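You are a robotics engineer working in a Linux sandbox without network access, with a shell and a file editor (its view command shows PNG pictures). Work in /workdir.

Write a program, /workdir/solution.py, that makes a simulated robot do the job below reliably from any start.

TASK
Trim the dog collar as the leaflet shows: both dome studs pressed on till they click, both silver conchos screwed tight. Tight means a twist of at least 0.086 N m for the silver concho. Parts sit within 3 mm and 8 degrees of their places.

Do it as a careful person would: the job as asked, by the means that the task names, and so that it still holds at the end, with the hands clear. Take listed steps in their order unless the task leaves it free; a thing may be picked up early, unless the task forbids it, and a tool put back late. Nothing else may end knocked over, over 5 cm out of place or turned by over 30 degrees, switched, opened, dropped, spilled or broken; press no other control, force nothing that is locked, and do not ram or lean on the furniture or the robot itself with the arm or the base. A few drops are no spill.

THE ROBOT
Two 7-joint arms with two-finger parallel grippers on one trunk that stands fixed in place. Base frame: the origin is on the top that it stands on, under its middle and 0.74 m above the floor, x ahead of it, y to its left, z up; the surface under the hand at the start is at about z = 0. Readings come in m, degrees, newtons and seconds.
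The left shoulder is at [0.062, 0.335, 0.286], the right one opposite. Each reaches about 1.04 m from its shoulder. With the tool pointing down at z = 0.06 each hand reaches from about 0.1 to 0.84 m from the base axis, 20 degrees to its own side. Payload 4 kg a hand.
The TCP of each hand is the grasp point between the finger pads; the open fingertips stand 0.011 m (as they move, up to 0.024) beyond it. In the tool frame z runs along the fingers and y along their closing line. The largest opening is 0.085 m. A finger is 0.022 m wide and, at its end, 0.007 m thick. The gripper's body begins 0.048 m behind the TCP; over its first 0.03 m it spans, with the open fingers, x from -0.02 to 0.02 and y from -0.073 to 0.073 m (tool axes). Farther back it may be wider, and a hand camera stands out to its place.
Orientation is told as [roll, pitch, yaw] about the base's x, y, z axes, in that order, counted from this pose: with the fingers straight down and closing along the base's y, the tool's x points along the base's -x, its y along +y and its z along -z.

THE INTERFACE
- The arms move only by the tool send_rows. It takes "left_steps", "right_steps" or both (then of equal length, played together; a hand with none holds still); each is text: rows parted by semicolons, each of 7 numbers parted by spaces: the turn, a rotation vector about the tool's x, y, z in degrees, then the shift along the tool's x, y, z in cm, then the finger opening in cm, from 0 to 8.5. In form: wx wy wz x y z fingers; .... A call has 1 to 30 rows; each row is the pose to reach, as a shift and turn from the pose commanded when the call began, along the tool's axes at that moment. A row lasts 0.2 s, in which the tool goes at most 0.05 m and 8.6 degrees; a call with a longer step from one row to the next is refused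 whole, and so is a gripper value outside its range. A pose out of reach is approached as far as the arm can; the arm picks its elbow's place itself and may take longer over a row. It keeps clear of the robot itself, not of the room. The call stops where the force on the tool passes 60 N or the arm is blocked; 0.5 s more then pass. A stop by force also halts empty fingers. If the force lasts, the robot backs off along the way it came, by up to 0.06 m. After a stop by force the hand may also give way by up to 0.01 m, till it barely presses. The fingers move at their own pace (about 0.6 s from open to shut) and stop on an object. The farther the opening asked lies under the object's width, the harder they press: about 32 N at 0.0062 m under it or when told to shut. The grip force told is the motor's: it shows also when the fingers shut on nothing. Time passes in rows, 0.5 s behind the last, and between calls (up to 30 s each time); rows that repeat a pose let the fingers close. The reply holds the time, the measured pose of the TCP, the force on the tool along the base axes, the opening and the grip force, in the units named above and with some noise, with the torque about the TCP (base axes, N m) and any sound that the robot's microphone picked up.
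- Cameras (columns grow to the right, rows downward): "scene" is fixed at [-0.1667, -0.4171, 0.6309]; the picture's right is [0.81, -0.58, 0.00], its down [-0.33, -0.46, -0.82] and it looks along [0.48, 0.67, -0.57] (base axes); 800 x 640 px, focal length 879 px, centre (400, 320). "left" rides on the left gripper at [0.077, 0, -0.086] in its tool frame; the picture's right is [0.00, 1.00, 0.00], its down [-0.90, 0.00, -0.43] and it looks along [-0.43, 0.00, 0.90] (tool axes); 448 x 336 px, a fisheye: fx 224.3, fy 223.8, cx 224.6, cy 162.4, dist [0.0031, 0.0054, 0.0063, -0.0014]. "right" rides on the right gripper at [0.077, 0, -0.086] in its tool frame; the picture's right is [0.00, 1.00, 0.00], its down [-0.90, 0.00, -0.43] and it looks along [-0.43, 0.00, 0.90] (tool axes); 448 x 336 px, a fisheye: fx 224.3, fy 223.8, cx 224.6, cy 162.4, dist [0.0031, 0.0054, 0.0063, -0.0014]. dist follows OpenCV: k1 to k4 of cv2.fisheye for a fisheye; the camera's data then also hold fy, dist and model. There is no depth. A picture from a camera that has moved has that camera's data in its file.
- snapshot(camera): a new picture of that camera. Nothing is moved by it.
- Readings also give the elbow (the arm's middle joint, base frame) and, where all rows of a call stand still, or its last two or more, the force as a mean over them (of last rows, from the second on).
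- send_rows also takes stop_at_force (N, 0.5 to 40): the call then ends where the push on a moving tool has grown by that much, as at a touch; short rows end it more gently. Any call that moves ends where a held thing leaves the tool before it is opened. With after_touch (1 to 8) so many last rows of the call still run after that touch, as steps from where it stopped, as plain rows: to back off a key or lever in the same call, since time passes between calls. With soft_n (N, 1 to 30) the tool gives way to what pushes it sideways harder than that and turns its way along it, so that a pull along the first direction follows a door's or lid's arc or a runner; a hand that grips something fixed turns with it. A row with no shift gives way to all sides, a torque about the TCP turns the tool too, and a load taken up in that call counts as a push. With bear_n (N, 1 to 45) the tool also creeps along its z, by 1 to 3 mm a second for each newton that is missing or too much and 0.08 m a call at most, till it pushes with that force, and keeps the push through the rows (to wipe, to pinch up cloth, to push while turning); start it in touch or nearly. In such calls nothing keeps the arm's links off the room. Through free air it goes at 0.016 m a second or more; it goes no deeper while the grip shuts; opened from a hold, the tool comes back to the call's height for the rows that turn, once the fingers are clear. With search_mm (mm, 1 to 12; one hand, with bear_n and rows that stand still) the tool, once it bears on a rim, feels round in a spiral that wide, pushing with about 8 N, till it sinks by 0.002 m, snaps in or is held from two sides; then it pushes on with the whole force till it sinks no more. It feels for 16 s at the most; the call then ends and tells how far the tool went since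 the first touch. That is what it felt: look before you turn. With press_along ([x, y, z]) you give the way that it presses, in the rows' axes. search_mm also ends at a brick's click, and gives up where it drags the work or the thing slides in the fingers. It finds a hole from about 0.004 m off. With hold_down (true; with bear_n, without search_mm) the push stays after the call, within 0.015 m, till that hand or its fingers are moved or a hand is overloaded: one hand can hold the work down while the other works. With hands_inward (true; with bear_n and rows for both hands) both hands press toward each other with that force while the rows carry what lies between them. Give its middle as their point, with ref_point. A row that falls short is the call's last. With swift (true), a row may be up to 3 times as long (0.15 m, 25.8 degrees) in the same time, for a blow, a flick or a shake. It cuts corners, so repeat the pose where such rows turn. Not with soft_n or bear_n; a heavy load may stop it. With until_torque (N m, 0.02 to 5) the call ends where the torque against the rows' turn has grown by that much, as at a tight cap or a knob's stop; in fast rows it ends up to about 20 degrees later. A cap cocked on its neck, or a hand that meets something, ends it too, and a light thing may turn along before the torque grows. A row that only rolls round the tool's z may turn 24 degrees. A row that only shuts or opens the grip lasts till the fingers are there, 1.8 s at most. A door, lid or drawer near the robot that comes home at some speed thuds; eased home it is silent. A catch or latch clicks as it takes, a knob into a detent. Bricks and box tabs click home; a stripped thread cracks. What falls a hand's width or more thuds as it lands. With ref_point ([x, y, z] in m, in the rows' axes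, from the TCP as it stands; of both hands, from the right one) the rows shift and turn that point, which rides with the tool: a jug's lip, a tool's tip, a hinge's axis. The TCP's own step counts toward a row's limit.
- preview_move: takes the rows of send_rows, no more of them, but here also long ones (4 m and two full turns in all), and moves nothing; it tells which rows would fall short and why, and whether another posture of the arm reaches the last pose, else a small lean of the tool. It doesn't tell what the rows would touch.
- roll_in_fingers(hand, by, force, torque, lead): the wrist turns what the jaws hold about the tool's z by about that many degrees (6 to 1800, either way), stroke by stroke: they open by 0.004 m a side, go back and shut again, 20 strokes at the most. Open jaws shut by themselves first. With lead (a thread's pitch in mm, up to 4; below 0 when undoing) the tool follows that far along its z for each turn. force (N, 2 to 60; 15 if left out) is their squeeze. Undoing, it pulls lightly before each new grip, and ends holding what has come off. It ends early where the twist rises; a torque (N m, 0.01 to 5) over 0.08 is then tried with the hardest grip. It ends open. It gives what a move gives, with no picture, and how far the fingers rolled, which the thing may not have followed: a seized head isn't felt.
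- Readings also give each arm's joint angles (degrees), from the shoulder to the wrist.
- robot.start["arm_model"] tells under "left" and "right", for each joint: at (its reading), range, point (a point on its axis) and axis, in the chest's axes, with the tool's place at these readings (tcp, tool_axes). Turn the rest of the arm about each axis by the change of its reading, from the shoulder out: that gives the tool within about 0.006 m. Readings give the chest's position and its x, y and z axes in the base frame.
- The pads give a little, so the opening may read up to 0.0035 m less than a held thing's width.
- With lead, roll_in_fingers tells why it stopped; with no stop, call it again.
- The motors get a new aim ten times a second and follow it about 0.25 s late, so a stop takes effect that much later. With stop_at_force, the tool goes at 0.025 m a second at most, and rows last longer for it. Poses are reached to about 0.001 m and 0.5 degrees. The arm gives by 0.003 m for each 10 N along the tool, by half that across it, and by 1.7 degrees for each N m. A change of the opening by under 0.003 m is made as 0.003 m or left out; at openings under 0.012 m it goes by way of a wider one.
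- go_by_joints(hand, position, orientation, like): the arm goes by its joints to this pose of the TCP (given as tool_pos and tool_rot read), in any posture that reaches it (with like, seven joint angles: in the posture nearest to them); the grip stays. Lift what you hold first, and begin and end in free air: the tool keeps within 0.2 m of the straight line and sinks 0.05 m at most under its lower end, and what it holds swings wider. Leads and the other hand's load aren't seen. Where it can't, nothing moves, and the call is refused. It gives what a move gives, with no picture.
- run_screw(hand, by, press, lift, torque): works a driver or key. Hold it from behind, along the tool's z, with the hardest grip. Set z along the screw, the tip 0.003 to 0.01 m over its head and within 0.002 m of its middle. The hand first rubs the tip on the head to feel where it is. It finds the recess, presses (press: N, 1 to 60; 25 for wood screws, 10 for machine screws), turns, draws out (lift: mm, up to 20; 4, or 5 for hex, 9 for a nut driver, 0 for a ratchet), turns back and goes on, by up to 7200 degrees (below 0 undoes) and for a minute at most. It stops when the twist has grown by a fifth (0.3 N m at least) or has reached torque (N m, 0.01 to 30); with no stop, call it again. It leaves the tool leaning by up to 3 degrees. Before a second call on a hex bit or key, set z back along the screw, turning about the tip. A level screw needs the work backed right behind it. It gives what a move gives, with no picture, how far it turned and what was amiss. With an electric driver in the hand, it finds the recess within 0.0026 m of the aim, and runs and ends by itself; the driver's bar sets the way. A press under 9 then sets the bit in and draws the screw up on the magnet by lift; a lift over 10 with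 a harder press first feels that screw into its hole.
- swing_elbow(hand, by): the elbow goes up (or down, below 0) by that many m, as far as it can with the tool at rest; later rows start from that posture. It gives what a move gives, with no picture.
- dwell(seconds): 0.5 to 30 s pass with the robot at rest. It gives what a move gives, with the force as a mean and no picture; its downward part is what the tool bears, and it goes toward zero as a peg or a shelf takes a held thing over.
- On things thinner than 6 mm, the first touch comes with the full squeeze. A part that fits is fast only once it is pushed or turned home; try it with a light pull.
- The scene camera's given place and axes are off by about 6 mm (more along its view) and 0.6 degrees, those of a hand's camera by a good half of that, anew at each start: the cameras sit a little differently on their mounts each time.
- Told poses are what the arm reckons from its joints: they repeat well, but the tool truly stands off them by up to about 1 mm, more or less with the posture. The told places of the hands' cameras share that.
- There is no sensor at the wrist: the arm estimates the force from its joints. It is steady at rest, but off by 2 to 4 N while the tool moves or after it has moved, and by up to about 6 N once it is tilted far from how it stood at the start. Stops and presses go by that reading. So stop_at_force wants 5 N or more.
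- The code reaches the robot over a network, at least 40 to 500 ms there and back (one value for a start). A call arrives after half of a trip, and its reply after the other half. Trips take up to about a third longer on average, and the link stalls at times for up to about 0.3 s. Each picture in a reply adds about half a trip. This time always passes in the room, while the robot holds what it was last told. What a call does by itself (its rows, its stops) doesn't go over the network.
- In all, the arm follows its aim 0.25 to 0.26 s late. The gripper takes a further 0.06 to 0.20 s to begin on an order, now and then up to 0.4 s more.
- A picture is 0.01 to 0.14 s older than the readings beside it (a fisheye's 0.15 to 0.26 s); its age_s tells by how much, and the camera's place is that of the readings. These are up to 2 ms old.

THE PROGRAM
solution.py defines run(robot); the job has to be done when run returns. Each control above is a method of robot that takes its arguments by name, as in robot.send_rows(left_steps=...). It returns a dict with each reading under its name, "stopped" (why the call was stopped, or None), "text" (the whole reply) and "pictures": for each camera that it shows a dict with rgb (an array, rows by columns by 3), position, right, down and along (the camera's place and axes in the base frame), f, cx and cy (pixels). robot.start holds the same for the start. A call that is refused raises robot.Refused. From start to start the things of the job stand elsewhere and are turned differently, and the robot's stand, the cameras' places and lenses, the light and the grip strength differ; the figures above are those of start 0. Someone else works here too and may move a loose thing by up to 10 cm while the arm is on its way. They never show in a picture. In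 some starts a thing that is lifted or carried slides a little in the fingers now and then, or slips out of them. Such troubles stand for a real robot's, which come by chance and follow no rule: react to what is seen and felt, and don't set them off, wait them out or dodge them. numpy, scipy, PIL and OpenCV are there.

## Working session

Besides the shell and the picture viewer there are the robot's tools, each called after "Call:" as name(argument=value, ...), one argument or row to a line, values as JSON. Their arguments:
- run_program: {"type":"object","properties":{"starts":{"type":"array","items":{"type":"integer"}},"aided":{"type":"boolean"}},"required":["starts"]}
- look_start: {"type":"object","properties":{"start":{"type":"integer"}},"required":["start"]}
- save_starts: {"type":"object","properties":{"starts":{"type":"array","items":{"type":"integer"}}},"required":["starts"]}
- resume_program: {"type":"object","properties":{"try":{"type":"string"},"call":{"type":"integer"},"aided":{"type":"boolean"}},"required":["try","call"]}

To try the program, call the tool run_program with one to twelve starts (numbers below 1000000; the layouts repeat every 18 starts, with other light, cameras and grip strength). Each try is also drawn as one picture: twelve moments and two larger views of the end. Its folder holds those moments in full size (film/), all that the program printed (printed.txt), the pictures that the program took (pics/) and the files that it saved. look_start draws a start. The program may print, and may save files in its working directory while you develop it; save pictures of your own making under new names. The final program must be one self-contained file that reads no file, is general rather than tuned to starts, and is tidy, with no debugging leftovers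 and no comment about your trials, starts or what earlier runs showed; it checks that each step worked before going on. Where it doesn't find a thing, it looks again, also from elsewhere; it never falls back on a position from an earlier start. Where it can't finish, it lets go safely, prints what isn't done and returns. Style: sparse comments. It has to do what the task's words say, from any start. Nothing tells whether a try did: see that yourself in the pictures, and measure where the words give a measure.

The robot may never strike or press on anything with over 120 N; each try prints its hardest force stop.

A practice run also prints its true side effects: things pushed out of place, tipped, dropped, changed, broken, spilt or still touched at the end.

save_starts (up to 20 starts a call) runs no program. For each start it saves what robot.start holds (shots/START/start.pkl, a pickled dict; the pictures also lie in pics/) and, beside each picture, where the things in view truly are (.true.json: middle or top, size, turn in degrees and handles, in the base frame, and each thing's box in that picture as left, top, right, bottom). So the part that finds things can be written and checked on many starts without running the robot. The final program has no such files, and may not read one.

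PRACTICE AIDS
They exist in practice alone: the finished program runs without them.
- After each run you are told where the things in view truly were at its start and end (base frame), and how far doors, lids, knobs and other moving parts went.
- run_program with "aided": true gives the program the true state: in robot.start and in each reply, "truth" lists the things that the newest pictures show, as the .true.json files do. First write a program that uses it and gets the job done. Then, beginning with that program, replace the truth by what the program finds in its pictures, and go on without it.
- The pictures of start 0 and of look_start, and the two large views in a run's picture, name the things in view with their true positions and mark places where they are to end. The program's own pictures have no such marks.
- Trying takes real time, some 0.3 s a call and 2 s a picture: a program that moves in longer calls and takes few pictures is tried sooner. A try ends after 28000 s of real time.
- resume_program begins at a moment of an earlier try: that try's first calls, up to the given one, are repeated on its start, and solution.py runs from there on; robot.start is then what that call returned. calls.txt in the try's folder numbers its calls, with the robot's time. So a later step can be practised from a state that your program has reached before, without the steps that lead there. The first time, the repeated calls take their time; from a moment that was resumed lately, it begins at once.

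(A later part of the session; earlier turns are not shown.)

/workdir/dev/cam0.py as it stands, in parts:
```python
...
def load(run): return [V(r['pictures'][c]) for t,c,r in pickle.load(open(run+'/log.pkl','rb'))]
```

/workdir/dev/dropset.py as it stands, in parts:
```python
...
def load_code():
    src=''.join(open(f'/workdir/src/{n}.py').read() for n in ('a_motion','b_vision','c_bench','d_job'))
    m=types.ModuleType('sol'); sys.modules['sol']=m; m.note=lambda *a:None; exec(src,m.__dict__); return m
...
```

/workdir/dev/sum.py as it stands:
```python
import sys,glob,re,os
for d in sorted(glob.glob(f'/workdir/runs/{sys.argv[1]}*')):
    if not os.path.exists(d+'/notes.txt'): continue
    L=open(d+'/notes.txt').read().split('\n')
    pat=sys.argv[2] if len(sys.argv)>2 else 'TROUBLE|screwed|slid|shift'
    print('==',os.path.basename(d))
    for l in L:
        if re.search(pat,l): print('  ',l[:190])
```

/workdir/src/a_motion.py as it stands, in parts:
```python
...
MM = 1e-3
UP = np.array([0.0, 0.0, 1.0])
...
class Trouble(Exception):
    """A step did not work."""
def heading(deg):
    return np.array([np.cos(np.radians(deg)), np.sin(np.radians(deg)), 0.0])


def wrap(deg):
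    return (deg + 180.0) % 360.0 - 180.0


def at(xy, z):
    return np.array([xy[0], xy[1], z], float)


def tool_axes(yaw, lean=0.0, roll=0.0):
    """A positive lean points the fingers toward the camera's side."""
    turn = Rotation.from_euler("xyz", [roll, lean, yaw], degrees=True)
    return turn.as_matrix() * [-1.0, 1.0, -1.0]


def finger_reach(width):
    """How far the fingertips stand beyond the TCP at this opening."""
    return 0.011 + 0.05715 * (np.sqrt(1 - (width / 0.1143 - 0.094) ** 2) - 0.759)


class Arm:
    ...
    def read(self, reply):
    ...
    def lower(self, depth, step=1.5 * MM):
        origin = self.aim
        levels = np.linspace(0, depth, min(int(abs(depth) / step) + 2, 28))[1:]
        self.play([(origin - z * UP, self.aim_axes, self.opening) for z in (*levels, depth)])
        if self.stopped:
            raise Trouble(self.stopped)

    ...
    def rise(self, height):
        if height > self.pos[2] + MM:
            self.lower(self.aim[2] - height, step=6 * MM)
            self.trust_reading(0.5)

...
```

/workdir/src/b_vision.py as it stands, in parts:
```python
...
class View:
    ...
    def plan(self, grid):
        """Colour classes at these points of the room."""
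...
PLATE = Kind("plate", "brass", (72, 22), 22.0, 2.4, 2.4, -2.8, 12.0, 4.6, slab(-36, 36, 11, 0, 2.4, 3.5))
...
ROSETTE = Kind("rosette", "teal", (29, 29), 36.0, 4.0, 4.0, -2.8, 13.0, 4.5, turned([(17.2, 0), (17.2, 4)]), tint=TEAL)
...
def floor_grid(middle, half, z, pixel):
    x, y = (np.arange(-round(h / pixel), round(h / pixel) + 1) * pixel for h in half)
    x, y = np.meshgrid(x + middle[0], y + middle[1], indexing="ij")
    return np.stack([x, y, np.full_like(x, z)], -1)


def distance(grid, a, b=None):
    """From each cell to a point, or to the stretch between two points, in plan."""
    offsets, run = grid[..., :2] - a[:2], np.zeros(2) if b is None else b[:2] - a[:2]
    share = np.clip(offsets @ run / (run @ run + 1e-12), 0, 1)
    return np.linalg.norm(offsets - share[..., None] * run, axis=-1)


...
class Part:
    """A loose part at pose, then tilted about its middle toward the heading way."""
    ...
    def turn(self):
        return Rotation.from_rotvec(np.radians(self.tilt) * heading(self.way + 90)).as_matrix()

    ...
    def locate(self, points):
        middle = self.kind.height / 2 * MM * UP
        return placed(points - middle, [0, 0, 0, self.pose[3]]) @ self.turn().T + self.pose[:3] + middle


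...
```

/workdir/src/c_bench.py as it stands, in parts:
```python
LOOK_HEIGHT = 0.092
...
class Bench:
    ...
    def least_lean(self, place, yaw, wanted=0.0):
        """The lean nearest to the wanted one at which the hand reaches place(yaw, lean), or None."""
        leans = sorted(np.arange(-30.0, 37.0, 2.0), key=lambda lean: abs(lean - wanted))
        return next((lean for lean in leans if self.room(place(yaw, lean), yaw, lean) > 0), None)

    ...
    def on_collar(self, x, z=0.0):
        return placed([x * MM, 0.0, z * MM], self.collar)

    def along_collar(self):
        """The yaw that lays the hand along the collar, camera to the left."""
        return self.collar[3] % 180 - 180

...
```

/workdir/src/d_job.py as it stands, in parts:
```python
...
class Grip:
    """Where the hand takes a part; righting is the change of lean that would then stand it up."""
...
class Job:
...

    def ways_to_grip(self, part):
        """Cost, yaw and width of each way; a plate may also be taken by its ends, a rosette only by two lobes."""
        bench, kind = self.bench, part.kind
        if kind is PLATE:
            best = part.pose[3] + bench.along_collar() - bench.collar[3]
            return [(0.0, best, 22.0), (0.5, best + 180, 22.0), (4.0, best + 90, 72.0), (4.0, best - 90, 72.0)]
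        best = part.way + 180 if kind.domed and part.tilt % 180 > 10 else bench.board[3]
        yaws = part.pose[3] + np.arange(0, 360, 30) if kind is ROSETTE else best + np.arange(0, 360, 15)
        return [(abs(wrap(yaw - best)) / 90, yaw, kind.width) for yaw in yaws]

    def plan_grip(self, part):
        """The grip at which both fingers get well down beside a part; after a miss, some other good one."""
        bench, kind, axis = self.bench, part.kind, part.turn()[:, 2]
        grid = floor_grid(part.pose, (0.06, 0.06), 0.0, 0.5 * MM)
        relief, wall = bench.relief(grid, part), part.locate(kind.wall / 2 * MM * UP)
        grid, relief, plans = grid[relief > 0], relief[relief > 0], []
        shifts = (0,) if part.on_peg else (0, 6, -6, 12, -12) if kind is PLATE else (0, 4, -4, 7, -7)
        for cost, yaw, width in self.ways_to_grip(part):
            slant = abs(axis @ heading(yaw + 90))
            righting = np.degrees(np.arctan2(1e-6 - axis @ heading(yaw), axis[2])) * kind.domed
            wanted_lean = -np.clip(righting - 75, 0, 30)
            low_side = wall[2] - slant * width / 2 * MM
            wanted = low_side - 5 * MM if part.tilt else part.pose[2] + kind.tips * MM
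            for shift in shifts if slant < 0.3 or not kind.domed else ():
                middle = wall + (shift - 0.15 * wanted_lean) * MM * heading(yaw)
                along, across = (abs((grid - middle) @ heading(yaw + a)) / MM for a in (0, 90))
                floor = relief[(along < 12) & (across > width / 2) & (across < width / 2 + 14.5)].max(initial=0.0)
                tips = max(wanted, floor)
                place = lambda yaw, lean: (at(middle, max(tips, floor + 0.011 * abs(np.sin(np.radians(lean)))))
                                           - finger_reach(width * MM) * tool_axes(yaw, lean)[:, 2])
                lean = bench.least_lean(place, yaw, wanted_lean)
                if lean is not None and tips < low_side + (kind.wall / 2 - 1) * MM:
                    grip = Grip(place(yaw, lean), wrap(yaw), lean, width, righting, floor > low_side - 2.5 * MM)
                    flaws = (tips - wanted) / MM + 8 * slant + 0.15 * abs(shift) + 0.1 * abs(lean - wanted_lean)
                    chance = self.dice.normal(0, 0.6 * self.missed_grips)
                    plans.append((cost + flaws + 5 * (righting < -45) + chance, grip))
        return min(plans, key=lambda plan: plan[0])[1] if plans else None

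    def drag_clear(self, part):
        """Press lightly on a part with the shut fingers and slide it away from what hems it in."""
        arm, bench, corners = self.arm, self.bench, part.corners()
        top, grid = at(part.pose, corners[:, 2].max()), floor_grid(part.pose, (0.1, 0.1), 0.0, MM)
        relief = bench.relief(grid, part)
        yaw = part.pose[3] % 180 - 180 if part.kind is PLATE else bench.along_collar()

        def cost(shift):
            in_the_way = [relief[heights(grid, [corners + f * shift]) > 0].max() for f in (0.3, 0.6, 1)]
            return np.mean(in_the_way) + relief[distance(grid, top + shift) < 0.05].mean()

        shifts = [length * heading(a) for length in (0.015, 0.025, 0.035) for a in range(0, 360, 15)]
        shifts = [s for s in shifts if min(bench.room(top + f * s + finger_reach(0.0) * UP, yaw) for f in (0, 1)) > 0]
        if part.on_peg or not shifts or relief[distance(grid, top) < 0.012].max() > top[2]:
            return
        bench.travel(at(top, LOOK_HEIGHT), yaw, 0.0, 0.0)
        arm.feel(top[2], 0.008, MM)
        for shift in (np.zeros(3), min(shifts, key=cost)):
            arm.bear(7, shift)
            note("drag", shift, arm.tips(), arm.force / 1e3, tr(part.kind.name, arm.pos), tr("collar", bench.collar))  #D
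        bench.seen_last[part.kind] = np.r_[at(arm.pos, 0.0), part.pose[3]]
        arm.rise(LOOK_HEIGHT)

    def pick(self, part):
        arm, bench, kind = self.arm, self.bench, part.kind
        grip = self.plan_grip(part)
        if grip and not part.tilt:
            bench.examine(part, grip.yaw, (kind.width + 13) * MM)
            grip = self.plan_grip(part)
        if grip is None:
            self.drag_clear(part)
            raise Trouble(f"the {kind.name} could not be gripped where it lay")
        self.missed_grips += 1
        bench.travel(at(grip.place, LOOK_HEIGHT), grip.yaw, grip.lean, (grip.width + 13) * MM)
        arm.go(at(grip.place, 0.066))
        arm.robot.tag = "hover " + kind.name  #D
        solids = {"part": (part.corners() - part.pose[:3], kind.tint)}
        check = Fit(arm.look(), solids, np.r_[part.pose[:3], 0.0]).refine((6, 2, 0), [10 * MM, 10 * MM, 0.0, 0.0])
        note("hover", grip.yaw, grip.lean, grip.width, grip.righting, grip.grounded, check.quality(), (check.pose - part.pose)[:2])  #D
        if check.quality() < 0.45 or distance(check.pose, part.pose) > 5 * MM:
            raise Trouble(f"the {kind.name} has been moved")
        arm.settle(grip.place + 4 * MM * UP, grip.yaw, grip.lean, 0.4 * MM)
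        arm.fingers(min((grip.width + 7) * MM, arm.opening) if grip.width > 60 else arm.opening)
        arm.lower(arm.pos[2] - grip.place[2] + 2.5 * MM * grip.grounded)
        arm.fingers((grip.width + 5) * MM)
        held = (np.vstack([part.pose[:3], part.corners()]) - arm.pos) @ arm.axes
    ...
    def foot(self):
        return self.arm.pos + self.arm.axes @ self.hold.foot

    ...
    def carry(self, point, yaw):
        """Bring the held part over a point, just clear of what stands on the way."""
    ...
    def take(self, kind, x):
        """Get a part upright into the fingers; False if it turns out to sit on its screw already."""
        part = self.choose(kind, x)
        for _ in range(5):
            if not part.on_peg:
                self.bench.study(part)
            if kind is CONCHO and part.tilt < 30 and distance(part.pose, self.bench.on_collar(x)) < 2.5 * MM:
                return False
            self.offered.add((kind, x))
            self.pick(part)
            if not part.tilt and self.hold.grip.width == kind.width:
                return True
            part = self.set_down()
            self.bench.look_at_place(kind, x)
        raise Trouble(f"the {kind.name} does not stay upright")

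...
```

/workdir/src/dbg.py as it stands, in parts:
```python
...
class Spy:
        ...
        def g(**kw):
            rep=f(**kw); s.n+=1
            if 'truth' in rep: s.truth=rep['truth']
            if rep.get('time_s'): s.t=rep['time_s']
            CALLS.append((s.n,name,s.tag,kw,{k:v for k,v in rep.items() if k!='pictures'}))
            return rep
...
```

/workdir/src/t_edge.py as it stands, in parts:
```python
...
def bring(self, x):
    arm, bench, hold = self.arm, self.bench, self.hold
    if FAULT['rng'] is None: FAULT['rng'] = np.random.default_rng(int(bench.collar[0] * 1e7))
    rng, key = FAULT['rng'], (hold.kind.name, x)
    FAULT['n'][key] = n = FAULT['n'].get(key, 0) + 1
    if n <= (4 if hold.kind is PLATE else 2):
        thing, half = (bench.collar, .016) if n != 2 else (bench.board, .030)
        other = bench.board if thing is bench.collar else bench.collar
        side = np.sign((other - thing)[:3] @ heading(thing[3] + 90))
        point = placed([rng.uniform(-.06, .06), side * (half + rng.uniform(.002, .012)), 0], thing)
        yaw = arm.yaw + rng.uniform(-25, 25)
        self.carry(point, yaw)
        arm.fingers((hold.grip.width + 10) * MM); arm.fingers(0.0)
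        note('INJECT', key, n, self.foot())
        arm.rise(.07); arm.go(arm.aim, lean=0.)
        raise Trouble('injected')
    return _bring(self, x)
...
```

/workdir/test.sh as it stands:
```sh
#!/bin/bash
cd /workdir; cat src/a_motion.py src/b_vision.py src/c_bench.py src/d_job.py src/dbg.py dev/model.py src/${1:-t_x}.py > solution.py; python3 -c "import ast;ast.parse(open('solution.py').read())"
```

```bash
cd /workdir && python3 dev/sum.py 042 'TROUBLE|drag|study|FITTED|hover|set down' | grep -v injected | cut -c1-170
```

```text
== 042_start13
   #36 v12 t73 hover 91.85 0.0000 22.00 0.0000 False 1.00 [-0 0.82]
   #45 v12 t86 TROUBLE the right arm fell short (stopped in row 5 (right hand): the held thing left the tool; the commanded pose is now the measured one)
   #80 v27 t155 study plate 4 0.95 0.44 [317.1 129.8 4.05 -78.0] 10 -7 TRUE[0.9 -0.79 0] y-78 tilt9
   #85 v27 t171 drag [0 0 0] 0.0066 [0.3 -1.3 7.5] TRUE[1.3 -1.2 0] y-78 tilt8 TRUE[1.12 -4.23 -1] y82 tilt0
   #86 v27 t174 drag [24.7 -24.7 0] 0.0025 [-1.3 1.7 6.9] TRUE[0.2 3.5 0] y-78 tilt0 TRUE[1.12 -4.23 -1] y82 tilt0
   #87 v27 t177 TROUBLE the plate could not be gripped where it lay
   #120 v42 t237 study plate 4 0.94 0.42 [340.9 109.3 -0.05 -78.0] 0 0 TRUE[1.1 -1.34 0] y-78 tilt0
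   #127 v44 t256 hover 102.00 0.0000 22.00 0.0000 True 1.00 [-0.03 0.53]
   #177 v59 t351 study plate 4 0.94 0.46 [367.5 86.9 1.2 -87.0] 10 180 TRUE[1.5 -0.91 0] y-87 tilt0
   #184 v61 t368 hover -176.54 0.0000 72.00 0.0000 True 1.00 [-0.73 0.08]
   #199 v62 t392 set down [342.3 12.8 0] -176.40 0.0000 [342.8 13.4 2] 0.0011 0.0011
   #212 v67 t416 study plate 4 0.93 0.45 [341.4 12.3 -0.5 -86.4] 0 0 TRUE[0.58 -0.31 0] y-87 tilt0
   #219 v69 t436 hover 93.42 0.0000 22.00 0.0000 True 1.00 [0.13 -0.21]
   #268 v84 t528 study plate 4 0.94 0.48 [318.0 88.7 3.25 -105.0] 10 -7 TRUE[1 -0.73 0] y-104 tilt9
   #272 v85 t538 hover -15.00 0.0000 72.00 -0.0000 False 1.00 [-0.04 -0.13]
   #285 v86 t558 set down [342.0 10.6 0] -15.00 0.0000 [341.9 11.1 4.49] 0.0013 0.0013
   #298 v91 t583 study plate 4 0.93 0.48 [342.5 10.3 -0.1 -104.0] 0 0 TRUE[0.54 -0.32 0] y-104 tilt0
   #306 v93 t604 hover 75.83 0.0000 22.00 0.0000 True 1.00 [-0.39 0.44]
   #356 v108 t698 study plate 4 0.95 0.49 [322.0 137.5 3.7 -104.0] 15 345 TRUE[1 -0.48 0] y-104 tilt10
   #361 v109 t714 hover 166.00 0.0000 72.00 0.0000 False 0.97 [0.27 -0.22]
   #375 v110 t735 set down [242.5 155.6 0] 166.00 0.0000 [242.1 155.7 4.8] 0.0015 0.0015
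   #388 v115 t759 study plate 4 0.93 0.47 [241.7 155.9 -0.5 -104.0] 0 0 TRUE[1.32 -0.89 0] y-104 tilt0
   #394 v117 t774 hover -104.14 0.0000 22.00 0.0000 True 1.00 [0.13 -0.35]
   #404 v117 t793 TROUBLE the right arm fell short (stopped in row 10 (right hand): the held thing left the tool; the commanded pose is now the measured one)
   #439 v132 t862 study plate 4 0.95 0.44 [277.1 123.4 5.3 132.0] 5 165 TRUE[0.95 -0.36 0] y133 tilt7
   #443 v133 t872 hover -48.00 0.0000 22.00 0.0000 True 1.00 [-0.48 0.71]
   #452 v133 t887 TROUBLE stopped in row 5 (right hand): the held thing left the tool; the commanded pose is now the measured one
   #486 v148 t949 study plate 4 0.96 0.45 [278.6 123.4 4.9 132.0] 0 0 TRUE[1.4 -1.41 5] y132 tilt0
   #492 v150 t962 hover -47.98 0.0000 22.00 0.0000 True 1.00 [0.75 -0.36]
   #498 v150 t971 TROUBLE the plate is not in the fingers
   #532 v165 t1034 study plate 4 0.97 0.45 [274.5 118.7 4.55 138.0] 5 143 TRUE[0.5 -0.74 0] y138 tilt7
   #536 v166 t1045 hover -42.00 0.0000 22.00 0.0000 True 1.00 [-0.13 -0.15]
   #550 v167 t1066 set down [222.5 104.1 0] -41.70 0.0000 [223.2 104.4 4.76] 0.0045 0.0016
   #563 v172 t1089 study plate 4 0.93 0.44 [221.8 105.4 -0.05 138.3] 0 0 TRUE[1.23 -1.42 0] y138 tilt0
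   #569 v174 t1102 hover -41.88 0.0000 22.00 0.0000 True 1.00 [0.23 -0.04]
   #583 v175 t1125 TROUBLE stopped in row 1 (right hand): the held thing left the tool; the commanded pose is now the measured one
   #613 v186 t1184 FITTED plate 0.0000 TRUE[0.77 -0.81 5] y84 tilt0
   #620 v189 t1191 hover -88.08 0.0000 36.00 0.0000 False 1.00 [0.39 -0.44]
   #667 v204 t1273 study rosette 4 0.90 0.45 [415.7 -44.5 17.0 -88.2] 0 0 TRUE[0.34 -0.53 17.0] y-88 tilt0
   #673 v206 t1284 hover -88.08 0.0000 36.00 0.0000 False 1.00 [0.21 -0.41]
   #721 v221 t1370 study rosette 4 0.94 0.43 [374.6 37.5 6.15 -90.0] 22 187 TRUE[0.4 -0.53 -2] y-102 tilt20
   #725 v222 t1377 hover 0.0000 0.0000 36.00 0.0000 False 1.00 [-0.36 -0.11]
   #739 v223 t1398 set down [338.0 -14.8 0] 0.0000 0.0000 [337.2 -14.4 7.02] 0.0035 0.0008
   #752 v228 t1423 study rosette 4 0.91 0.40 [337.7 -14.2 -0.05 -89.9] 0 0 TRUE[0.29 -0.76 0] y-105 tilt0
   #758 v230 t1434 hover -74.41 0.0000 36.00 0.0000 True 1.00 [-0.04 0.02]
   #787 v232 t1488 FITTED rosette 76.00 TRUE[0.43 -1.02 5] y-138 tilt0
== 042_start2
   #36 v12 t73 hover 89.80 0.0000 22.00 0.0000 False 1.00 [-0.16 1.12]
   #84 v27 t162 study plate 4 0.95 0.48 [212.1 186.8 4.1 -102.0] 15 0 TRUE[0.9 0.19 0] y-102 tilt11
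   #89 v27 t179 drag [0 0 0] 0.0064 [-1.1 -2 6.3] TRUE[0.6 -0.3 2] y-102 tilt7 TRUE[1.45 -3.57 -1] y92 tilt0
   #90 v27 t182 drag [24.7 24.7 0] 0.0022 [-1.8 -1.9 4.3] TRUE[-0.2 -0.9 0] y-102 tilt0 TRUE[1.45 -3.57 -1] y92 tilt0
   #91 v27 t185 TROUBLE the plate could not be gripped where it lay
   #124 v42 t247 study plate 4 0.95 0.44 [234.9 210.7 -0.9 -102.0] 0 0 TRUE[1.1 0.35 0] y-102 tilt0
   #130 v44 t262 hover -101.75 0.0000 22.00 0.0000 True 1.00 [-0.18 -0.71]
   #177 v59 t348 study plate 4 0.97 0.46 [267.2 137.5 7 -117.0] 15 180 TRUE[0.75 -0.54 0] y-117 tilt15
   #182 v59 t366 drag [0 0 0] 0.0102 [-0.2 -0.4 7.4] TRUE[1 -0.2 0] y-117 tilt15 TRUE[1.4 -3.7 -1] y92 tilt0
   #183 v59 t368 drag [-30.3 17.5 0] 0.0023 [1.6 -1.2 5.5] TRUE[10.5 -5.2 0] y-115 tilt0 TRUE[1.4 -3.7 -1] y92 tilt0
   #184 v59 t372 TROUBLE the plate could not be gripped where it lay
   #217 v74 t434 study plate 4 0.94 0.44 [247.5 149.9 -0.9 -115.0] 0 0 TRUE[0.5 0.12 0] y-115 tilt0
   #223 v76 t449 hover -115.46 0.0000 22.00 0.0000 True 1.00 [-0.66 -0.79]
   #231 v76 t463 TROUBLE stopped in row 6 (right hand): the held thing left the tool; the commanded pose is now the measured one
   #265 v91 t528 study plate 4 0.93 0.44 [247.7 148.0 -0.5 -117.0] 0 0 TRUE[1.3 0 0] y-117 tilt0
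   #271 v93 t543 hover -117.92 0.0000 22.00 0.0000 True 1.00 [-0.16 -0.73]
   #318 v108 t628 study plate 4 0.95 0.46 [214.4 194.0 3.7 -93.0] 17 0 TRUE[0.6 -0.02 0] y-94 tilt12
   #323 v109 t644 hover 177.00 0.0000 72.00 0.0000 False 1.00 [0.02 -0.39]
   #336 v110 t664 set down [137.8 165.8 0] 177.10 0.0000 [137.9 166.2 4.2] 0.0008 0.0005
   #353 v115 t695 study plate 4 0.91 0.43 [137.9 166.3 -0.5 -94.0] 0 0 TRUE[1.1 -0.26 0] y-94 tilt0
   #359 v117 t709 hover -93.80 0.0000 22.00 0.0000 True 1.00 [-0.51 -0.8]
   #386 v119 t769 FITTED plate 0.0000 TRUE[0.73 -0.32 5] y92 tilt0
   #393 v122 t776 hover -90.19 0.0000 36.00 0.0000 False 1.00 [-0.02 -0.01]
   #440 v137 t862 study rosette 4 0.90 0.44 [304.4 -55.5 16.5 -90.2] 5 23 TRUE[0.58 0.47 17.0] y-90 tilt0
   #446 v139 t874 hover -90.11 0.0000 36.00 0.0000 False 1.00 [0.18 -0.27]
   #493 v154 t957 study rosette 4 0.93 0.41 [264.6 31.9 5.75 -90.0] 22 187 TRUE[0.4 0.13 -2] y-74 tilt19
   #498 v155 t971 hover -180.00 0.0000 36.00 -0.0000 False 0.98 [0.11 -0.28]
   #513 v156 t994 set down [224.6 -44.0 0] 179.80 0.0000 [224.5 -43.9 8.15] 0.0042 0.0018
   #526 v161 t1020 study rosette 4 0.90 0.35 [226.1 -43.9 -0.05 269.8] 0 0 TRUE[0.95 -0.12 0] y-74 tilt0
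   #532 v163 t1032 hover -104.39 0.0000 36.00 0.0000 True 0.93 [0.21 -0.05]
   #547 v164 t1059 TROUBLE stopped in row 6 (right hand): the held thing left the tool; the commanded pose is now the measured one
   #577 v175 t1119 FITTED rosette 76.00 TRUE[0.82 -0.8 5] y-49 tilt0
== 042_start5
   #35 v12 t61 hover -90.15 0.0000 22.00 0.0000 False 1.00 [-0.02 -1.1]
   #82 v27 t135 study plate 4 0.95 0.48 [284.1 184.5 4.1 -96.0] 22 -7 TRUE[0.9 -0.48 0] y-96 tilt14
   #86 v28 t144 hover -6.00 0.0000 72.00 -0.0000 False 1.00 [0.22 -0.77]
   #100 v29 t163 set down [205.8 188.4 0] -5.60 0.0000 [206.2 188.7 5.8] 0.0019 0.0016
   #113 v34 t185 study plate 4 0.93 0.48 [205.8 188.7 -0.5 -95.6] 0 0 TRUE[1.18 -0.75 0] y-96 tilt0
   #119 v36 t198 hover -95.81 0.0000 22.00 0.0000 True 1.00 [0.03 -0.8]
   #166 v51 t274 study plate 4 0.93 0.42 [309.0 47.7 -0.1 -65.0] 0 0 TRUE[1 -0.71 0] y-65 tilt0
   #172 v53 t287 hover -64.97 0.0000 22.00 0.0000 True 1.00 [0.43 -0.51]
   #221 v68 t365 study plate 4 0.96 0.45 [277.4 84.1 3.25 -80.0] 15 0 TRUE[0.6 -0.13 0] y-80 tilt8
   #226 v68 t380 drag [0 0 0] 0.0058 [-1 -0.7 6.1] TRUE[0.7 -0.7 0] y-80 tilt8 TRUE[0.92 3.68 -1] y-96 tilt0
   #227 v68 t382 drag [30.3 -17.5 0] 0.0023 [-1.4 1.9 5.8] TRUE[-1.4 1.4 0] y-80 tilt0 TRUE[0.92 3.68 -1] y-96 tilt0
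   #228 v68 t385 TROUBLE the plate could not be gripped where it lay
   #261 v83 t440 study plate 4 0.93 0.44 [306.4 68.7 -0.5 -80.0] 0 0 TRUE[0.6 0.32 0] y-80 tilt0
   #267 v85 t452 hover -80.33 0.0000 22.00 0.0000 True 1.00 [-0.67 -0.05]
   #315 v100 t530 study plate 4 0.95 0.50 [273.0 105.3 4.45 -100.0] 15 -7 TRUE[1 -0.33 0] y-100 tilt14
   #319 v101 t539 hover -10.00 0.0000 72.00 -0.0000 False 1.00 [0.22 -0.09]
   #332 v102 t556 set down [197.0 107.8 0] -10.00 0.0000 [197.1 107.2 5.25] 0.0008 0.0008
   #345 v107 t577 study plate 4 0.94 0.48 [196.7 107.3 -0.5 -100.0] 0 0 TRUE[1.32 -0.25 0] y-100 tilt0
   #351 v109 t590 hover -99.92 0.0000 22.00 0.0000 True 1.00 [0.22 -0.68]
   #379 v111 t640 FITTED plate 0.0000 TRUE[-0.06 -0.23 5] y-96 tilt0
   #386 v114 t647 hover -89.96 0.0000 36.00 0.0000 False 1.00 [0.34 -0.21]
   #433 v129 t722 study rosette 4 0.91 0.46 [370.8 281.0 17.4 -90.0] 0 0 TRUE[1.21 0.04 17.0] y-90 tilt0
   #439 v131 t733 hover -89.98 0.0000 36.00 0.0000 False 1.00 [-0.74 0.28]
   #488 v146 t811 study rosette 4 0.94 0.44 [328.1 55.2 5.75 -90.0] 22 180 TRUE[0.9 -0.15 -1] y-107 tilt17
   #493 v147 t824 hover -180.00 0.0000 36.00 -0.0000 False 1.00 [0.43 0.08]
   #506 v148 t841 set down [183.8 73.1 0] -179.90 0.0000 [183.8 73.1 6.85] 0.0036 0.0006
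   #523 v153 t869 study rosette 4 0.92 0.41 [184.9 73.5 0.75 -89.9] 0 0 TRUE[1.05 -0.51 0] y-106 tilt0
   #532 v155 t885 hover -75.74 0.0000 36.00 0.0000 True 1.00 [-0.19 -0.6]
   #557 v157 t925 FITTED rosette 76.00 TRUE[0.96 -0.84 5] y-127 tilt0
== 042_start8
   #36 v12 t78 hover 89.90 0.0000 22.00 0.0000 False 1.00 [-0.18 1.23]
   #86 v27 t179 study plate 4 0.97 0.49 [240.4 68.4 4.1 -105.0] 10 15 TRUE[-0.4 -0.42 0] y-105 tilt7
   #91 v27 t197 drag [0 0 0] 0.0065 [-1.6 -2 6.9] TRUE[-0.3 -0.3 4] y-105 tilt1 TRUE[2.3 -3.24 -1] y124 tilt0
   #92 v27 t200 drag [30.3 17.5 0] 0.0016 [-0.7 -0.6 0.1] TRUE[-24.6 -14.1 0] y-107 tilt6 TRUE[7.3 -0.24 -1] y124 tilt0
   #93 v27 t203 TROUBLE the plate could not be gripped where it lay
   #126 v42 t270 study plate 4 0.97 0.49 [246.4 71.4 4.1 -107.0] 10 15 TRUE[-0.4 0.6 0] y-107 tilt6
   #131 v42 t288 drag [0 0 0] 0.0062 [-0.3 -1.1 6.8] TRUE[0.4 0.6 4] y-107 tilt1 TRUE[2.42 -3.69 -1] y124 tilt0
   #132 v42 t291 drag [30.3 17.5 0] 0.0049 [-3 -1.7 4.1] TRUE[-15.4 -9.4 0] y-108 tilt6 TRUE[16.4 5.31 -1] y124 tilt4
   #133 v42 t294 TROUBLE the plate could not be gripped where it lay
   #166 v57 t361 study plate 4 0.97 0.50 [260.8 79.5 4.1 -110.0] 10 15 TRUE[0.2 0.5 0] y-109 tilt6
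   #171 v57 t380 drag [0 0 0] 0.0064 [-0.3 -1.9 6.6] TRUE[-0.2 0.3 4] y-110 tilt1 TRUE[2.17 -3.38 -1] y124 tilt0
   #172 v57 t382 drag [30.3 17.5 0] 0.0054 [-1.8 -1.4 5.6] TRUE[-10.1 -6.3 0] y-115 tilt6 TRUE[21.2 9.62 -1] y120 tilt5
   #173 v57 t386 TROUBLE the plate could not be gripped where it lay
   #206 v72 t452 study plate 4 0.97 0.49 [280.0 90.3 4.1 -116.0] 10 7 TRUE[0 0.7 0] y-116 tilt6
   #211 v72 t472 drag [0 0 0] 0.0062 [-1.2 -0.1 6.7] TRUE[0.1 -0.2 3] y-116 tilt1 TRUE[1.95 -3.37 -1] y120 tilt0
   #212 v72 t474 drag [30.3 17.5 0] 0.0059 [-2.9 -1.1 7.8] TRUE[-1.1 -3.1 0] y-124 tilt6 TRUE[28.9 14.6 -1] y111 tilt5
   #213 v72 t477 TROUBLE the plate could not be gripped where it lay
   #246 v87 t544 study plate 4 0.97 0.48 [307.0 104.4 4.5 -125.0] 10 7 TRUE[0 0.63 0] y-125 tilt6
   #251 v88 t559 hover -125.00 0.0000 22.00 0.0000 True 1.00 [0.33 0.03]
   #257 v88 t569 TROUBLE the plate is not in the fingers
   #291 v103 t640 study plate 4 0.97 0.49 [306.2 105.0 4.1 -119.0] 10 7 TRUE[-0.25 0.04 0] y-119 tilt7
   #297 v103 t660 drag [0 0 0] 0.0064 [-2.3 -2.9 8.4] TRUE[0.1 -0.1 4] y-119 tilt1 TRUE[1.79 -3.51 -1] y110 tilt0
   #298 v103 t662 drag [24.7 24.7 0] 0.0060 [-2 -0.9 3.8] TRUE[-7 -8.4 0] y-123 tilt6 TRUE[17.8 13.5 -1] y106 tilt5
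   #299 v103 t665 TROUBLE the plate could not be gripped where it lay
   #332 v118 t732 study plate 4 0.97 0.48 [322.5 120.1 4.1 -123.0] 10 0 TRUE[0.5 -0.11 0] y-123 tilt7
   #338 v118 t752 drag [0 0 0] 0.0064 [-1.5 0 6.4] TRUE[0.5 0.4 4] y-123 tilt1 TRUE[1.66 -4.09 -1] y106 tilt0
   #339 v118 t755 drag [24.7 24.7 0] 0.0056 [-1.4 -1.5 6] TRUE[-8.9 -10.6 0] y-127 tilt6 TRUE[16.7 10.9 -1] y102 tilt1
   #340 v118 t758 TROUBLE the plate could not be gripped where it lay
   #373 v133 t825 study plate 4 0.98 0.47 [337.9 133.6 4.9 -128.0] 10 -15 TRUE[0.1 0.35 1] y-127 tilt5
   #378 v134 t841 hover -128.00 0.0000 22.00 0.0000 True 1.00 [0.08 0.35]
   #385 v134 t853 TROUBLE the plate is not in the fingers
   #419 v149 t924 study plate 4 0.95 0.49 [335.3 135.0 4.5 -120.0] 10 0 TRUE[-0.35 1.05 0] y-120 tilt8
   #425 v149 t944 drag [0 0 0] 0.0066 [-1.2 -1.4 6.9] TRUE[0 0.3 5] y-121 tilt0 TRUE[0.46 -4.59 -1] y102 tilt0
   #426 v149 t946 drag [-33.8 -9.06 0] 0.0066 [3 0.4 5.8] TRUE[11.4 5.7 5] y-112 tilt0 TRUE[-14.5 -7.59 -1] y102 tilt0
   #427 v149 t950 TROUBLE the plate could not be gripped where it lay
   #460 v164 t1017 study plate 4 0.97 0.50 [316.5 133.0 4.9 -111.0] 5 -15 TRUE[-0.5 0.01 5] y-111 tilt0
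   #464 v165 t1030 hover -111.00 0.0000 22.00 0.0000 True 1.00 [-0.41 -0.11]
   #470 v165 t1042 TROUBLE the plate is not in the fingers
   #504 v180 t1112 study plate 4 0.94 0.49 [312.4 136.0 4.5 -114.0] 10 7 TRUE[-0.4 0.03 0] y-114 tilt8
   #509 v180 t1131 drag [0 0 0] 0.0063 [-1.1 -1.4 5.9] TRUE[-0.7 0 4] y-115 tilt0 TRUE[1.19 -4.88 -1] y103 tilt0
   #510 v180 t1134 drag [24.7 24.7 0] 0.0062 [-3.1 -1.6 5] TRUE[-7.9 -8.3 1] y-115 tilt7 TRUE[17.2 11.1 -1] y103 tilt5
   #511 v180 t1137 TROUBLE the plate could not be gripped where it lay
   #544 v195 t1203 study plate 4 0.96 0.49 [328.5 151.2 4.55 -115.0] 5 0 TRUE[0.5 0.8 2] y-115 tilt4
   #548 v196 t1217 hover -115.00 0.0000 22.00 0.0000 True 1.00 [0.03 0.28]
   #556 v196 t1236 TROUBLE the plate is not in the fingers
   #590 v211 t1306 study plate 4 0.94 0.49 [331.2 151.0 4.5 -117.0] 10 7 TRUE[-0.25 -0.03 0] y-117 tilt8
   #594 v212 t1319 hover -117.00 0.0000 22.00 0.0000 True 1.00 [-0.17 -0.22]
   #600 v212 t1330 TROUBLE the plate is not in the fingers
   #634 v227 t1400 study plate 4 0.97 0.48 [334.3 149.8 4.5 -123.0] 10 0 TRUE[0.65 0.17 0] y-122 tilt7
   #640 v227 t1420 drag [0 0 0] 0.0064 [-2.2 -3.1 7.4] TRUE[0.4 -0.6 4] y-122 tilt1 TRUE[1.28 -4.52 -1] y103 tilt0
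   #641 v227 t1423 drag [0 35.0 0] 0.0064 [0.3 -3.5 5.5] TRUE[0 -0.9 4] y-122 tilt1 TRUE[2.28 28.5 -1] y102 tilt0
   #642 v227 t1426 TROUBLE the plate could not be gripped where it lay
   #675 v242 t1493 study plate 4 0.97 0.49 [335.3 183.3 4.9 -123.0] 10 15 TRUE[-0.3 -0.3 0] y-122 tilt7
   #680 v243 t1507 hover -123.00 0.0000 22.00 0.0000 True 1.00 [0.17 0.11]
   #686 v243 t1517 TROUBLE the plate is not in the fingers
```

```bash
cd /workdir && python3 - <<'E'
def sub(p,a,b):
    s=open(p).read(); assert s.count(a)==1,(p,a,s.count(a)); open(p,'w').write(s.replace(a,b))
s=open('src/d_job.py').read()
a=s.index('    def ways_to_grip'); b=s.index('    def drag_clear')
s=s[:a]+'''    def ways_to_grip(self, part):
        """Cost, yaw, width and the greatest offset from the middle of each way."""
        bench, kind = self.bench, part.kind
        if kind is PLATE:
            best = part.pose[3] + bench.along_collar() - bench.collar[3]
            by_sides = [(0.0, best, 22.0, 24), (0.5, best + 180, 22.0, 24)]
            return by_sides + [(4.0, best + turn, 72.0, 12) for turn in (90, -90)]
        best = part.way + 180 if kind.domed and part.tilt % 180 > 10 else bench.board[3]
        yaws = part.pose[3] + np.arange(0, 360, 30) if kind is ROSETTE else best + np.arange(0, 360, 15)
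        return [(abs(wrap(yaw - best)) / 90, yaw, kind.width, 7) for yaw in yaws]

    def plan_grip(self, part):
        """The grip at which both fingers get well down beside a part; after a miss, some other good one."""
        bench, kind, axis = self.bench, part.kind, part.turn()[:, 2]
        grid = floor_grid(part.pose, (0.06, 0.06), 0.0, 0.5 * MM)
        relief, wall = bench.relief(grid, part), part.locate(kind.wall / 2 * MM * UP)
        grid, relief, plans = grid[relief > 0], relief[relief > 0], []
        shares = np.array([0] if part.on_peg else [0, 0.25, -0.25, 0.5, -0.5, 1, -1])
        for cost, yaw, width, offset in self.ways_to_grip(part):
            slant, fall = abs(axis @ heading(yaw + 90)), axis @ heading(yaw)
            righting = np.degrees(np.arctan2(1e-6 - fall, axis[2])) * kind.domed
            wanted_lean = -np.clip(righting - 75, 0, 30)
            for shift in shares * offset if slant < 0.3 or not kind.domed else ():
                low_side = wall[2] - (slant * width / 2 + fall * shift * (not kind.domed)) * MM
                wanted = low_side - 5 * MM if part.tilt else part.pose[2] + kind.tips * MM
                middle = wall + (shift - 0.15 * wanted_lean) * MM * heading(yaw)
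                along, across = (abs((grid - middle) @ heading(yaw + a)) / MM for a in (0, 90))
                floor = relief[(along < 12) & (across > width / 2) & (across < width / 2 + 14.5)].max(initial=0.0)
                tips = max(wanted, floor)
                place = lambda yaw, lean: (at(middle, max(tips, floor + 0.011 * abs(np.sin(np.radians(lean)))))
                                           - finger_reach(width * MM) * tool_axes(yaw, lean)[:, 2])
                lean = bench.least_lean(place, yaw, wanted_lean)
                if lean is not None and tips < low_side + (kind.wall / 2 - 1) * MM:
                    grip = Grip(place(yaw, lean), wrap(yaw), lean, width, righting, floor > low_side - 2.5 * MM)
                    flaws = (tips - wanted) / MM + 8 * slant + 0.15 * abs(shift) + 0.1 * abs(lean - wanted_lean)
                    chance = self.dice.normal(0, 0.6 * self.missed_grips)
                    plans.append((cost + flaws + 5 * (righting < -45) + chance, grip))
        return min(plans, key=lambda plan: plan[0])[1] if plans else None

'''+s[b:]
open('src/d_job.py','w').write(s)
sub('src/d_job.py','''            if not part.tilt and self.hold.grip.width == kind.width:''','''            if not part.tilt and self.hold.grip.width == kind.width and distance(part.pose, self.arm.pos) < 0.018:''')
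E
cat > dev/t_plan.py <<'E'
import sys,pickle,types,numpy as np,time
sys.path.insert(0,'/workdir/dev')
from dropset import load_code
S=load_code(); np.set_printoptions(precision=1,suppress=True)
st=pickle.load(open('/workdir/shots/8/start.pkl','rb'))
j=S.Job(types.SimpleNamespace(start=st)); b=j.bench
b.board=np.array([.405,.08,0,-90.]); b.back_edge=.485
for collar,pose,tilt,way in (([217.7,65.2,0,124],[240.4,68.4,4.1,-105],10,15),([217.7,65.2,0,124],[240.4,68.4,4.1,-105],5,45),([293.7,114.4,0,82.1],[317.6,109.2,4.45,65],15,-15),([293.7,114.4,0,82.1],[340,109.2,0,65],0,0)):
    b.collar=np.array(collar)*[1e-3,1e-3,1e-3,1]; p=S.Part(S.PLATE,np.array(pose)*[1e-3,1e-3,1e-3,1],tilt,way); b.loose=[p]
    t=time.time(); g=j.plan_grip(p); print(g and ((g.place-p.pose[:3])*1e3,g.yaw,g.width,g.grounded),round(time.time()-t,2))
p=S.Part(S.STUD,np.array([.33,.1,.002,0]),90,30); b.loose=[p]; t=time.time(); print(j.plan_grip(p),time.time()-t)
E
python3 dev/t_plan.py
```

```text
(array([-1.6, -5.8, 24.7]), np.float64(-105.0), 22.0, np.True_) 0.02
(array([ 0. ,  0. , 24.7]), np.float64(-105.0), 22.0, np.True_) 0.02
(array([-10.9,   5.1,  15.7]), np.float64(155.0), 72.0, np.False_) 0.03
(array([ 0. ,  0. , 24.5]), np.float64(-115.0), 22.0, np.True_) 0.04
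Grip(place=array([0.3, 0.1, 0. ]), yaw=np.float64(-150.0), lean=np.float64(-16.0), width=13.0, righting=np.float64(90.0), grounded=np.False_) 0.022089242935180664
```

```bash
cd /workdir && python3 - <<'E'
def sub(p,a,b):
    s=open(p).read(); assert s.count(a)==1,(p,a,s.count(a)); open(p,'w').write(s.replace(a,b))
p='src/d_job.py'
sub(p,'''                if lean is not None and tips < low_side + (kind.wall / 2 - 1) * MM:
''','''                overlap = (low_side - tips) / MM + kind.wall / 2
                if lean is not None and overlap > 1:
''')
sub(p,'''                    chance = self.dice.normal(0, 0.6 * self.missed_grips)
                    plans.append((cost + flaws + 5 * (righting < -45) + chance, grip))
''','''                    risks = 3 * max(3 - overlap, 0) + 5 * (righting < -45)
                    plans.append((cost + flaws + risks + self.dice.normal(0, 0.6 * self.missed_grips), grip))
''')
sub(p,'''        if part.on_peg or not shifts or relief[distance(grid, top) < 0.012].max() > top[2]:
''','''        if not shifts or part.pose[2] > 0.015 or relief[distance(grid, top) < 0.012].max() > top[2]:
''')
sub(p,'''        arm.rise(LOOK_HEIGHT)

    def pick(self, part):''','''        arm.rise(LOOK_HEIGHT)
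        raise Trouble(f"the {part.kind.name} had to be slid clear")

    def pick(self, part):''')
sub(p,'''        if grip is None:
            self.drag_clear(part)
            raise Trouble(f"the {kind.name} could not be gripped where it lay")
        self.missed_grips += 1
''','''        self.missed_grips += 1
        if grip is None or self.missed_grips % 3 == 0:
            self.drag_clear(part)
        if grip is None:
            raise Trouble(f"the {kind.name} cannot be gripped where it lies")
''')
E
python3 dev/t_plan.py; sed -i 's/ORDER\[:\] = .*/ORDER[:] = [(PLATE, 0.0)]/; s/if n <= (4 if/if n <= (5 if/' src/t_edge.py
python3 - <<'E'
p='/workdir/src/t_edge.py'; s=open(p).read()
s=s.replace("""        self.carry(point, yaw)
""","""        if n in (1, 4):
            turn = rng.choice([-1, 1]) * rng.uniform(15, 70); post = rng.choice([-27, 27])
            yaw = wrap(bench.collar[3] + turn - hold.twist); yaw = yaw if yaw < 0 else yaw - 180
            point = bench.on_collar(post) - post * MM * heading(bench.collar[3] + turn)
        self.carry(point, yaw)
        if n in (1, 4): arm.lower(self.foot()[2] - .0135)
""")
open(p,'w').write(s)
E
./test.sh t_edge
```

```text
(array([ -6.2, -23.2,  24.7]), np.float64(-105.0), 22.0, np.True_) 0.02
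(array([ -6.2, -23.2,  24.7]), np.float64(-105.0), 22.0, np.True_) 0.02
(array([-10.9,   5.1,  15.7]), np.float64(155.0), 72.0, np.False_) 0.03
(array([ 0. ,  0. , 24.5]), np.float64(-115.0), 22.0, np.True_) 0.03
Grip(place=array([0.3, 0.1, 0. ]), yaw=np.float64(-150.0), lean=np.float64(-16.0), width=13.0, righting=np.float64(90.0), grounded=np.False_) 0.019272327423095703
```

Call:
run_program(
  starts=[8,13,3,6,10],
  aided=true,
)

```text
start 8: the program ran to its end; ended at 1569 s after 735 calls; force stops 0; side effects: none; picture: runs/043_start8/film.png
truly, at the start (base frame, m): dog collar middle [0.22, 0.062, 0.006], turned 124.0 degrees; brass plate middle [0.405, 0.077, 0.018], turned -90.0 degrees; leather rosette middle [0.405, 0.272, 0.019], turned -90.0 degrees; leather rosette middle [0.405, -0.056, 0.019], turned -90.0 degrees; silver concho middle [0.405, 0.207, 0.022], turned 90.0 degrees; dome stud middle [0.405, 0.154, 0.022], turned 90.0 degrees; silver concho middle [0.405, -0.118, 0.022], turned 90.0 degrees; dome stud middle [0.405, 0.0, 0.022], turned 90.0 degrees; collar leaflet middle [0.562, 0.159, 0.133], turned -89.0 degrees; peg board middle [0.405, 0.08, 0.01], turned -90.0 degrees; maul head middle [0.42, -0.295, 0.031], turned -90.0 degrees; leather ring middle [0.33, -0.24, 0.006], turned -90.0 degrees; leather ring middle [0.26, -0.24, 0.006], turned -90.0 degrees; leather ring middle [0.33, -0.31, 0.006], turned -90.0 degrees; leather ring middle [0.26, -0.31, 0.006], turned -90.0 degrees
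truly, at the end (base frame, m): dog collar middle [0.22, 0.059, 0.006], turned 124.0 degrees; brass plate middle [0.218, 0.062, 0.006], turned 124.0 degrees; leather rosette middle [0.405, 0.272, 0.019], turned -90.0 degrees; leather rosette middle [0.405, -0.056, 0.019], turned -90.0 degrees; silver concho middle [0.405, 0.207, 0.022], turned 90.0 degrees; dome stud middle [0.405, 0.154, 0.022], turned 90.0 degrees; silver concho middle [0.405, -0.118, 0.022], turned 90.0 degrees; dome stud middle [0.405, 0.0, 0.022], turned 90.0 degrees; peg board middle [0.405, 0.08, 0.01], turned -90.0 degrees; leather ring middle [0.26, -0.24, 0.006], turned -90.0 degrees; collar leaflet middle [0.562, 0.159, 0.133], turned -89.0 degrees; leather ring middle [0.33, -0.24, 0.006], turned -90.0 degrees; maul head middle [0.42, -0.295, 0.031], turned -90.0 degrees
The collar is trimmed.

start 13: the program ran to its end; ended at 1061 s after 551 calls; force stops 0; side effects: none; picture: runs/043_start13/film.png
truly, at the start (base frame, m): dog collar middle [0.293, 0.111, 0.006], turned 82.0 degrees; brass plate middle [0.412, 0.088, 0.018], turned -88.0 degrees; leather rosette middle [0.406, 0.283, 0.019], turned -88.0 degrees; leather rosette middle [0.416, -0.045, 0.019], turned -88.0 degrees; silver concho middle [0.408, 0.218, 0.022], turned 92.0 degrees; dome stud middle [0.41, 0.165, 0.022], turned 92.0 degrees; silver concho middle [0.418, -0.107, 0.022], turned 92.0 degrees; dome stud middle [0.415, 0.011, 0.022], turned 92.0 degrees; collar leaflet middle [0.584, 0.081, 0.133], turned -91.0 degrees; peg board middle [0.412, 0.09, 0.01], turned -88.0 degrees; maul head middle [0.42, -0.295, 0.031], turned -90.0 degrees; leather ring middle [0.33, -0.24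, 0.006], turned -90.0 degrees; leather ring middle [0.26, -0.24, 0.006], turned -90.0 degrees; leather ring middle [0.33, -0.31, 0.006], turned -90.0 degrees; leather ring middle [0.26, -0.31, 0.006], turned -90.0 degrees
truly, at the end (base frame, m): dog collar middle [0.289, 0.113, 0.006], turned 82.0 degrees; brass plate middle [0.29, 0.117, 0.006], turned 82.0 degrees; leather rosette middle [0.407, 0.284, 0.019], turned -88.0 degrees; leather rosette middle [0.416, -0.044, 0.019], turned -88.0 degrees; silver concho middle [0.408, 0.219, 0.022], turned 92.0 degrees; dome stud middle [0.41, 0.166, 0.022], turned 92.0 degrees; silver concho middle [0.418, -0.106, 0.022], turned 92.0 degrees; dome stud middle [0.415, 0.012, 0.022], turned 92.0 degrees; peg board middle [0.413, 0.091, 0.01], turned -88.0 degrees; collar leaflet middle [0.584, 0.081, 0.133], turned -91.0 degrees; leather ring middle [0.26, -0.24, 0.006], turned -90.0 degrees; leather ring middle [0.33, -0.24, 0.006], turned -90.0 degrees
The collar is trimmed.

start 3: the program ran to its end; ended at 861 s after 463 calls; force stops 0; side effects: none; picture: runs/043_start3/film.png
truly, at the start (base frame, m): dog collar middle [0.229, 0.06, 0.006], turned -83.0 degrees; brass plate middle [0.406, 0.159, 0.018], turned -84.0 degrees; leather rosette middle [0.385, 0.353, 0.019], turned -84.0 degrees; leather rosette middle [0.421, 0.027, 0.019], turned -84.0 degrees; silver concho middle [0.392, 0.289, 0.022], turned 96.0 degrees; dome stud middle [0.398, 0.236, 0.022], turned 96.0 degrees; silver concho middle [0.428, -0.034, 0.022], turned 96.0 degrees; dome stud middle [0.415, 0.083, 0.022], turned 96.0 degrees; collar leaflet middle [0.602, 0.078, 0.133], turned -91.0 degrees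; peg board middle [0.406, 0.162, 0.01], turned -84.0 degrees; leather ring middle [0.33, -0.24, 0.006], turned -90.0 degrees; leather ring middle [0.26, -0.24, 0.006], turned -90.0 degrees; maul head middle [0.42, -0.295, 0.031], turned -90.0 degrees; leather ring middle [0.33, -0.31, 0.006], turned -90.0 degrees
truly, at the end (base frame, m): dog collar middle [0.218, 0.059, 0.006], turned -84.0 degrees; brass plate middle [0.219, 0.056, 0.006], turned 96.0 degrees; leather rosette middle [0.385, 0.353, 0.019], turned -84.0 degrees; leather rosette middle [0.421, 0.027, 0.019], turned -84.0 degrees; silver concho middle [0.392, 0.289, 0.022], turned 96.0 degrees; dome stud middle [0.398, 0.236, 0.022], turned 96.0 degrees; silver concho middle [0.428, -0.034, 0.022], turned 96.0 degrees; dome stud middle [0.415, 0.083, 0.022], turned 96.0 degrees; peg board middle [0.406, 0.162, 0.01], turned -84.0 degrees; leather ring middle [0.26, -0.24, 0.006], turned -90.0 degrees; leather ring middle [0.33, -0.24, 0.006], turned -90.0 degrees; collar leaflet middle [0.602, 0.078, 0.133], turned -91.0 degrees; leather ring middle [0.26, -0.31, 0.006], turned -90.0 degrees; leather ring middle [0.33, -0.31, 0.006], turned -90.0 degrees; maul head middle [0.42, -0.295, 0.031], turned -90.0 degrees
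The collar is trimmed.

start 6: the program ran to its end; ended at 835 s after 455 calls; force stops 0; side effects: none; picture: runs/043_start6/film.png
truly, at the start (base frame, m): dog collar middle [0.258, 0.116, 0.006], turned 100.0 degrees; brass plate middle [0.405, 0.077, 0.018], turned -90.0 degrees; leather rosette middle [0.405, 0.272, 0.019], turned -90.0 degrees; leather rosette middle [0.405, -0.056, 0.019], turned -90.0 degrees; silver concho middle [0.405, 0.207, 0.022], turned 90.0 degrees; dome stud middle [0.405, 0.154, 0.022], turned 90.0 degrees; silver concho middle [0.405, -0.118, 0.022], turned 90.0 degrees; dome stud middle [0.405, 0.0, 0.022], turned 90.0 degrees; collar leaflet middle [0.589, 0.017, 0.133], turned -98.0 degrees; peg board middle [0.405, 0.08, 0.01], turned -90.0 degrees; leather ring middle [0.33, -0.24, 0.006], turned -90.0 degrees; leather ring middle [0.26, -0.24, 0.006], turned -90.0 degrees; maul head middle [0.42, -0.295, 0.031], turned -90.0 degrees; leather ring middle [0.33, -0.31, 0.006], turned -90.0 degrees; leather ring middle [0.26, -0.31, 0.006], turned -90.0 degrees
truly, at the end (base frame, m): dog collar middle [0.258, 0.116, 0.006], turned 100.0 degrees; brass plate middle [0.258, 0.119, 0.006], turned 100.0 degrees; leather rosette middle [0.405, 0.272, 0.019], turned -90.0 degrees; leather rosette middle [0.405, -0.056, 0.019], turned -90.0 degrees; silver concho middle [0.405, 0.207, 0.022], turned 90.0 degrees; dome stud middle [0.405, 0.154, 0.022], turned 90.0 degrees; silver concho middle [0.405, -0.118, 0.022], turned 90.0 degrees; dome stud middle [0.405, 0.0, 0.022], turned 90.0 degrees; peg board middle [0.405, 0.08, 0.01], turned -90.0 degrees; collar leaflet middle [0.589, 0.017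, 0.133], turned -98.0 degrees; leather ring middle [0.26, -0.24, 0.006], turned -90.0 degrees; leather ring middle [0.33, -0.24, 0.006], turned -90.0 degrees
The collar is trimmed.

start 10: the program ran to its end; ended at 872 s after 483 calls; force stops 0; side effects: none; picture: runs/043_start10/film.png
truly, at the start (base frame, m): dog collar middle [0.237, 0.083, 0.006], turned -73.0 degrees; brass plate middle [0.376, 0.191, 0.018], turned -91.0 degrees; leather rosette middle [0.379, 0.386, 0.019], turned -91.0 degrees; leather rosette middle [0.374, 0.058, 0.019], turned -91.0 degrees; silver concho middle [0.378, 0.321, 0.022], turned 89.0 degrees; dome stud middle [0.377, 0.268, 0.022], turned 89.0 degrees; silver concho middle [0.373, -0.004, 0.022], turned 89.0 degrees; dome stud middle [0.375, 0.114, 0.022], turned 89.0 degrees; collar leaflet middle [0.559, 0.205, 0.133], turned -92.0 degrees; peg board middle [0.376, 0.194, 0.01], turned -91.0 degrees; leather ring middle [0.33, -0.24, 0.006], turned -90.0 degrees; leather ring middle [0.26, -0.24, 0.006], turned -90.0 degrees; maul head middle [0.42, -0.295, 0.031], turned -90.0 degrees
truly, at the end (base frame, m): dog collar middle [0.237, 0.085, 0.006], turned -73.0 degrees; brass plate middle [0.238, 0.082, 0.006], turned -73.0 degrees; leather rosette middle [0.381, 0.389, 0.019], turned -91.0 degrees; leather rosette middle [0.376, 0.061, 0.019], turned -91.0 degrees; silver concho middle [0.381, 0.324, 0.022], turned 89.0 degrees; dome stud middle [0.38, 0.271, 0.022], turned 89.0 degrees; silver concho middle [0.376, 0.0, 0.022], turned 89.0 degrees; dome stud middle [0.377, 0.118, 0.022], turned 89.0 degrees; peg board middle [0.378, 0.197, 0.01], turned -91.0 degrees;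 collar leaflet middle [0.559, 0.205, 0.133], turned -92.0 degrees; leather ring middle [0.26, -0.24, 0.006], turned -90.0 degrees; leather ring middle [0.33, -0.24, 0.006], turned -90.0 degrees; leather ring middle [0.26, -0.31, 0.006], turned -90.0 degrees; leather ring middle [0.33, -0.31, 0.006], turned -90.0 degrees
The collar is trimmed.
```

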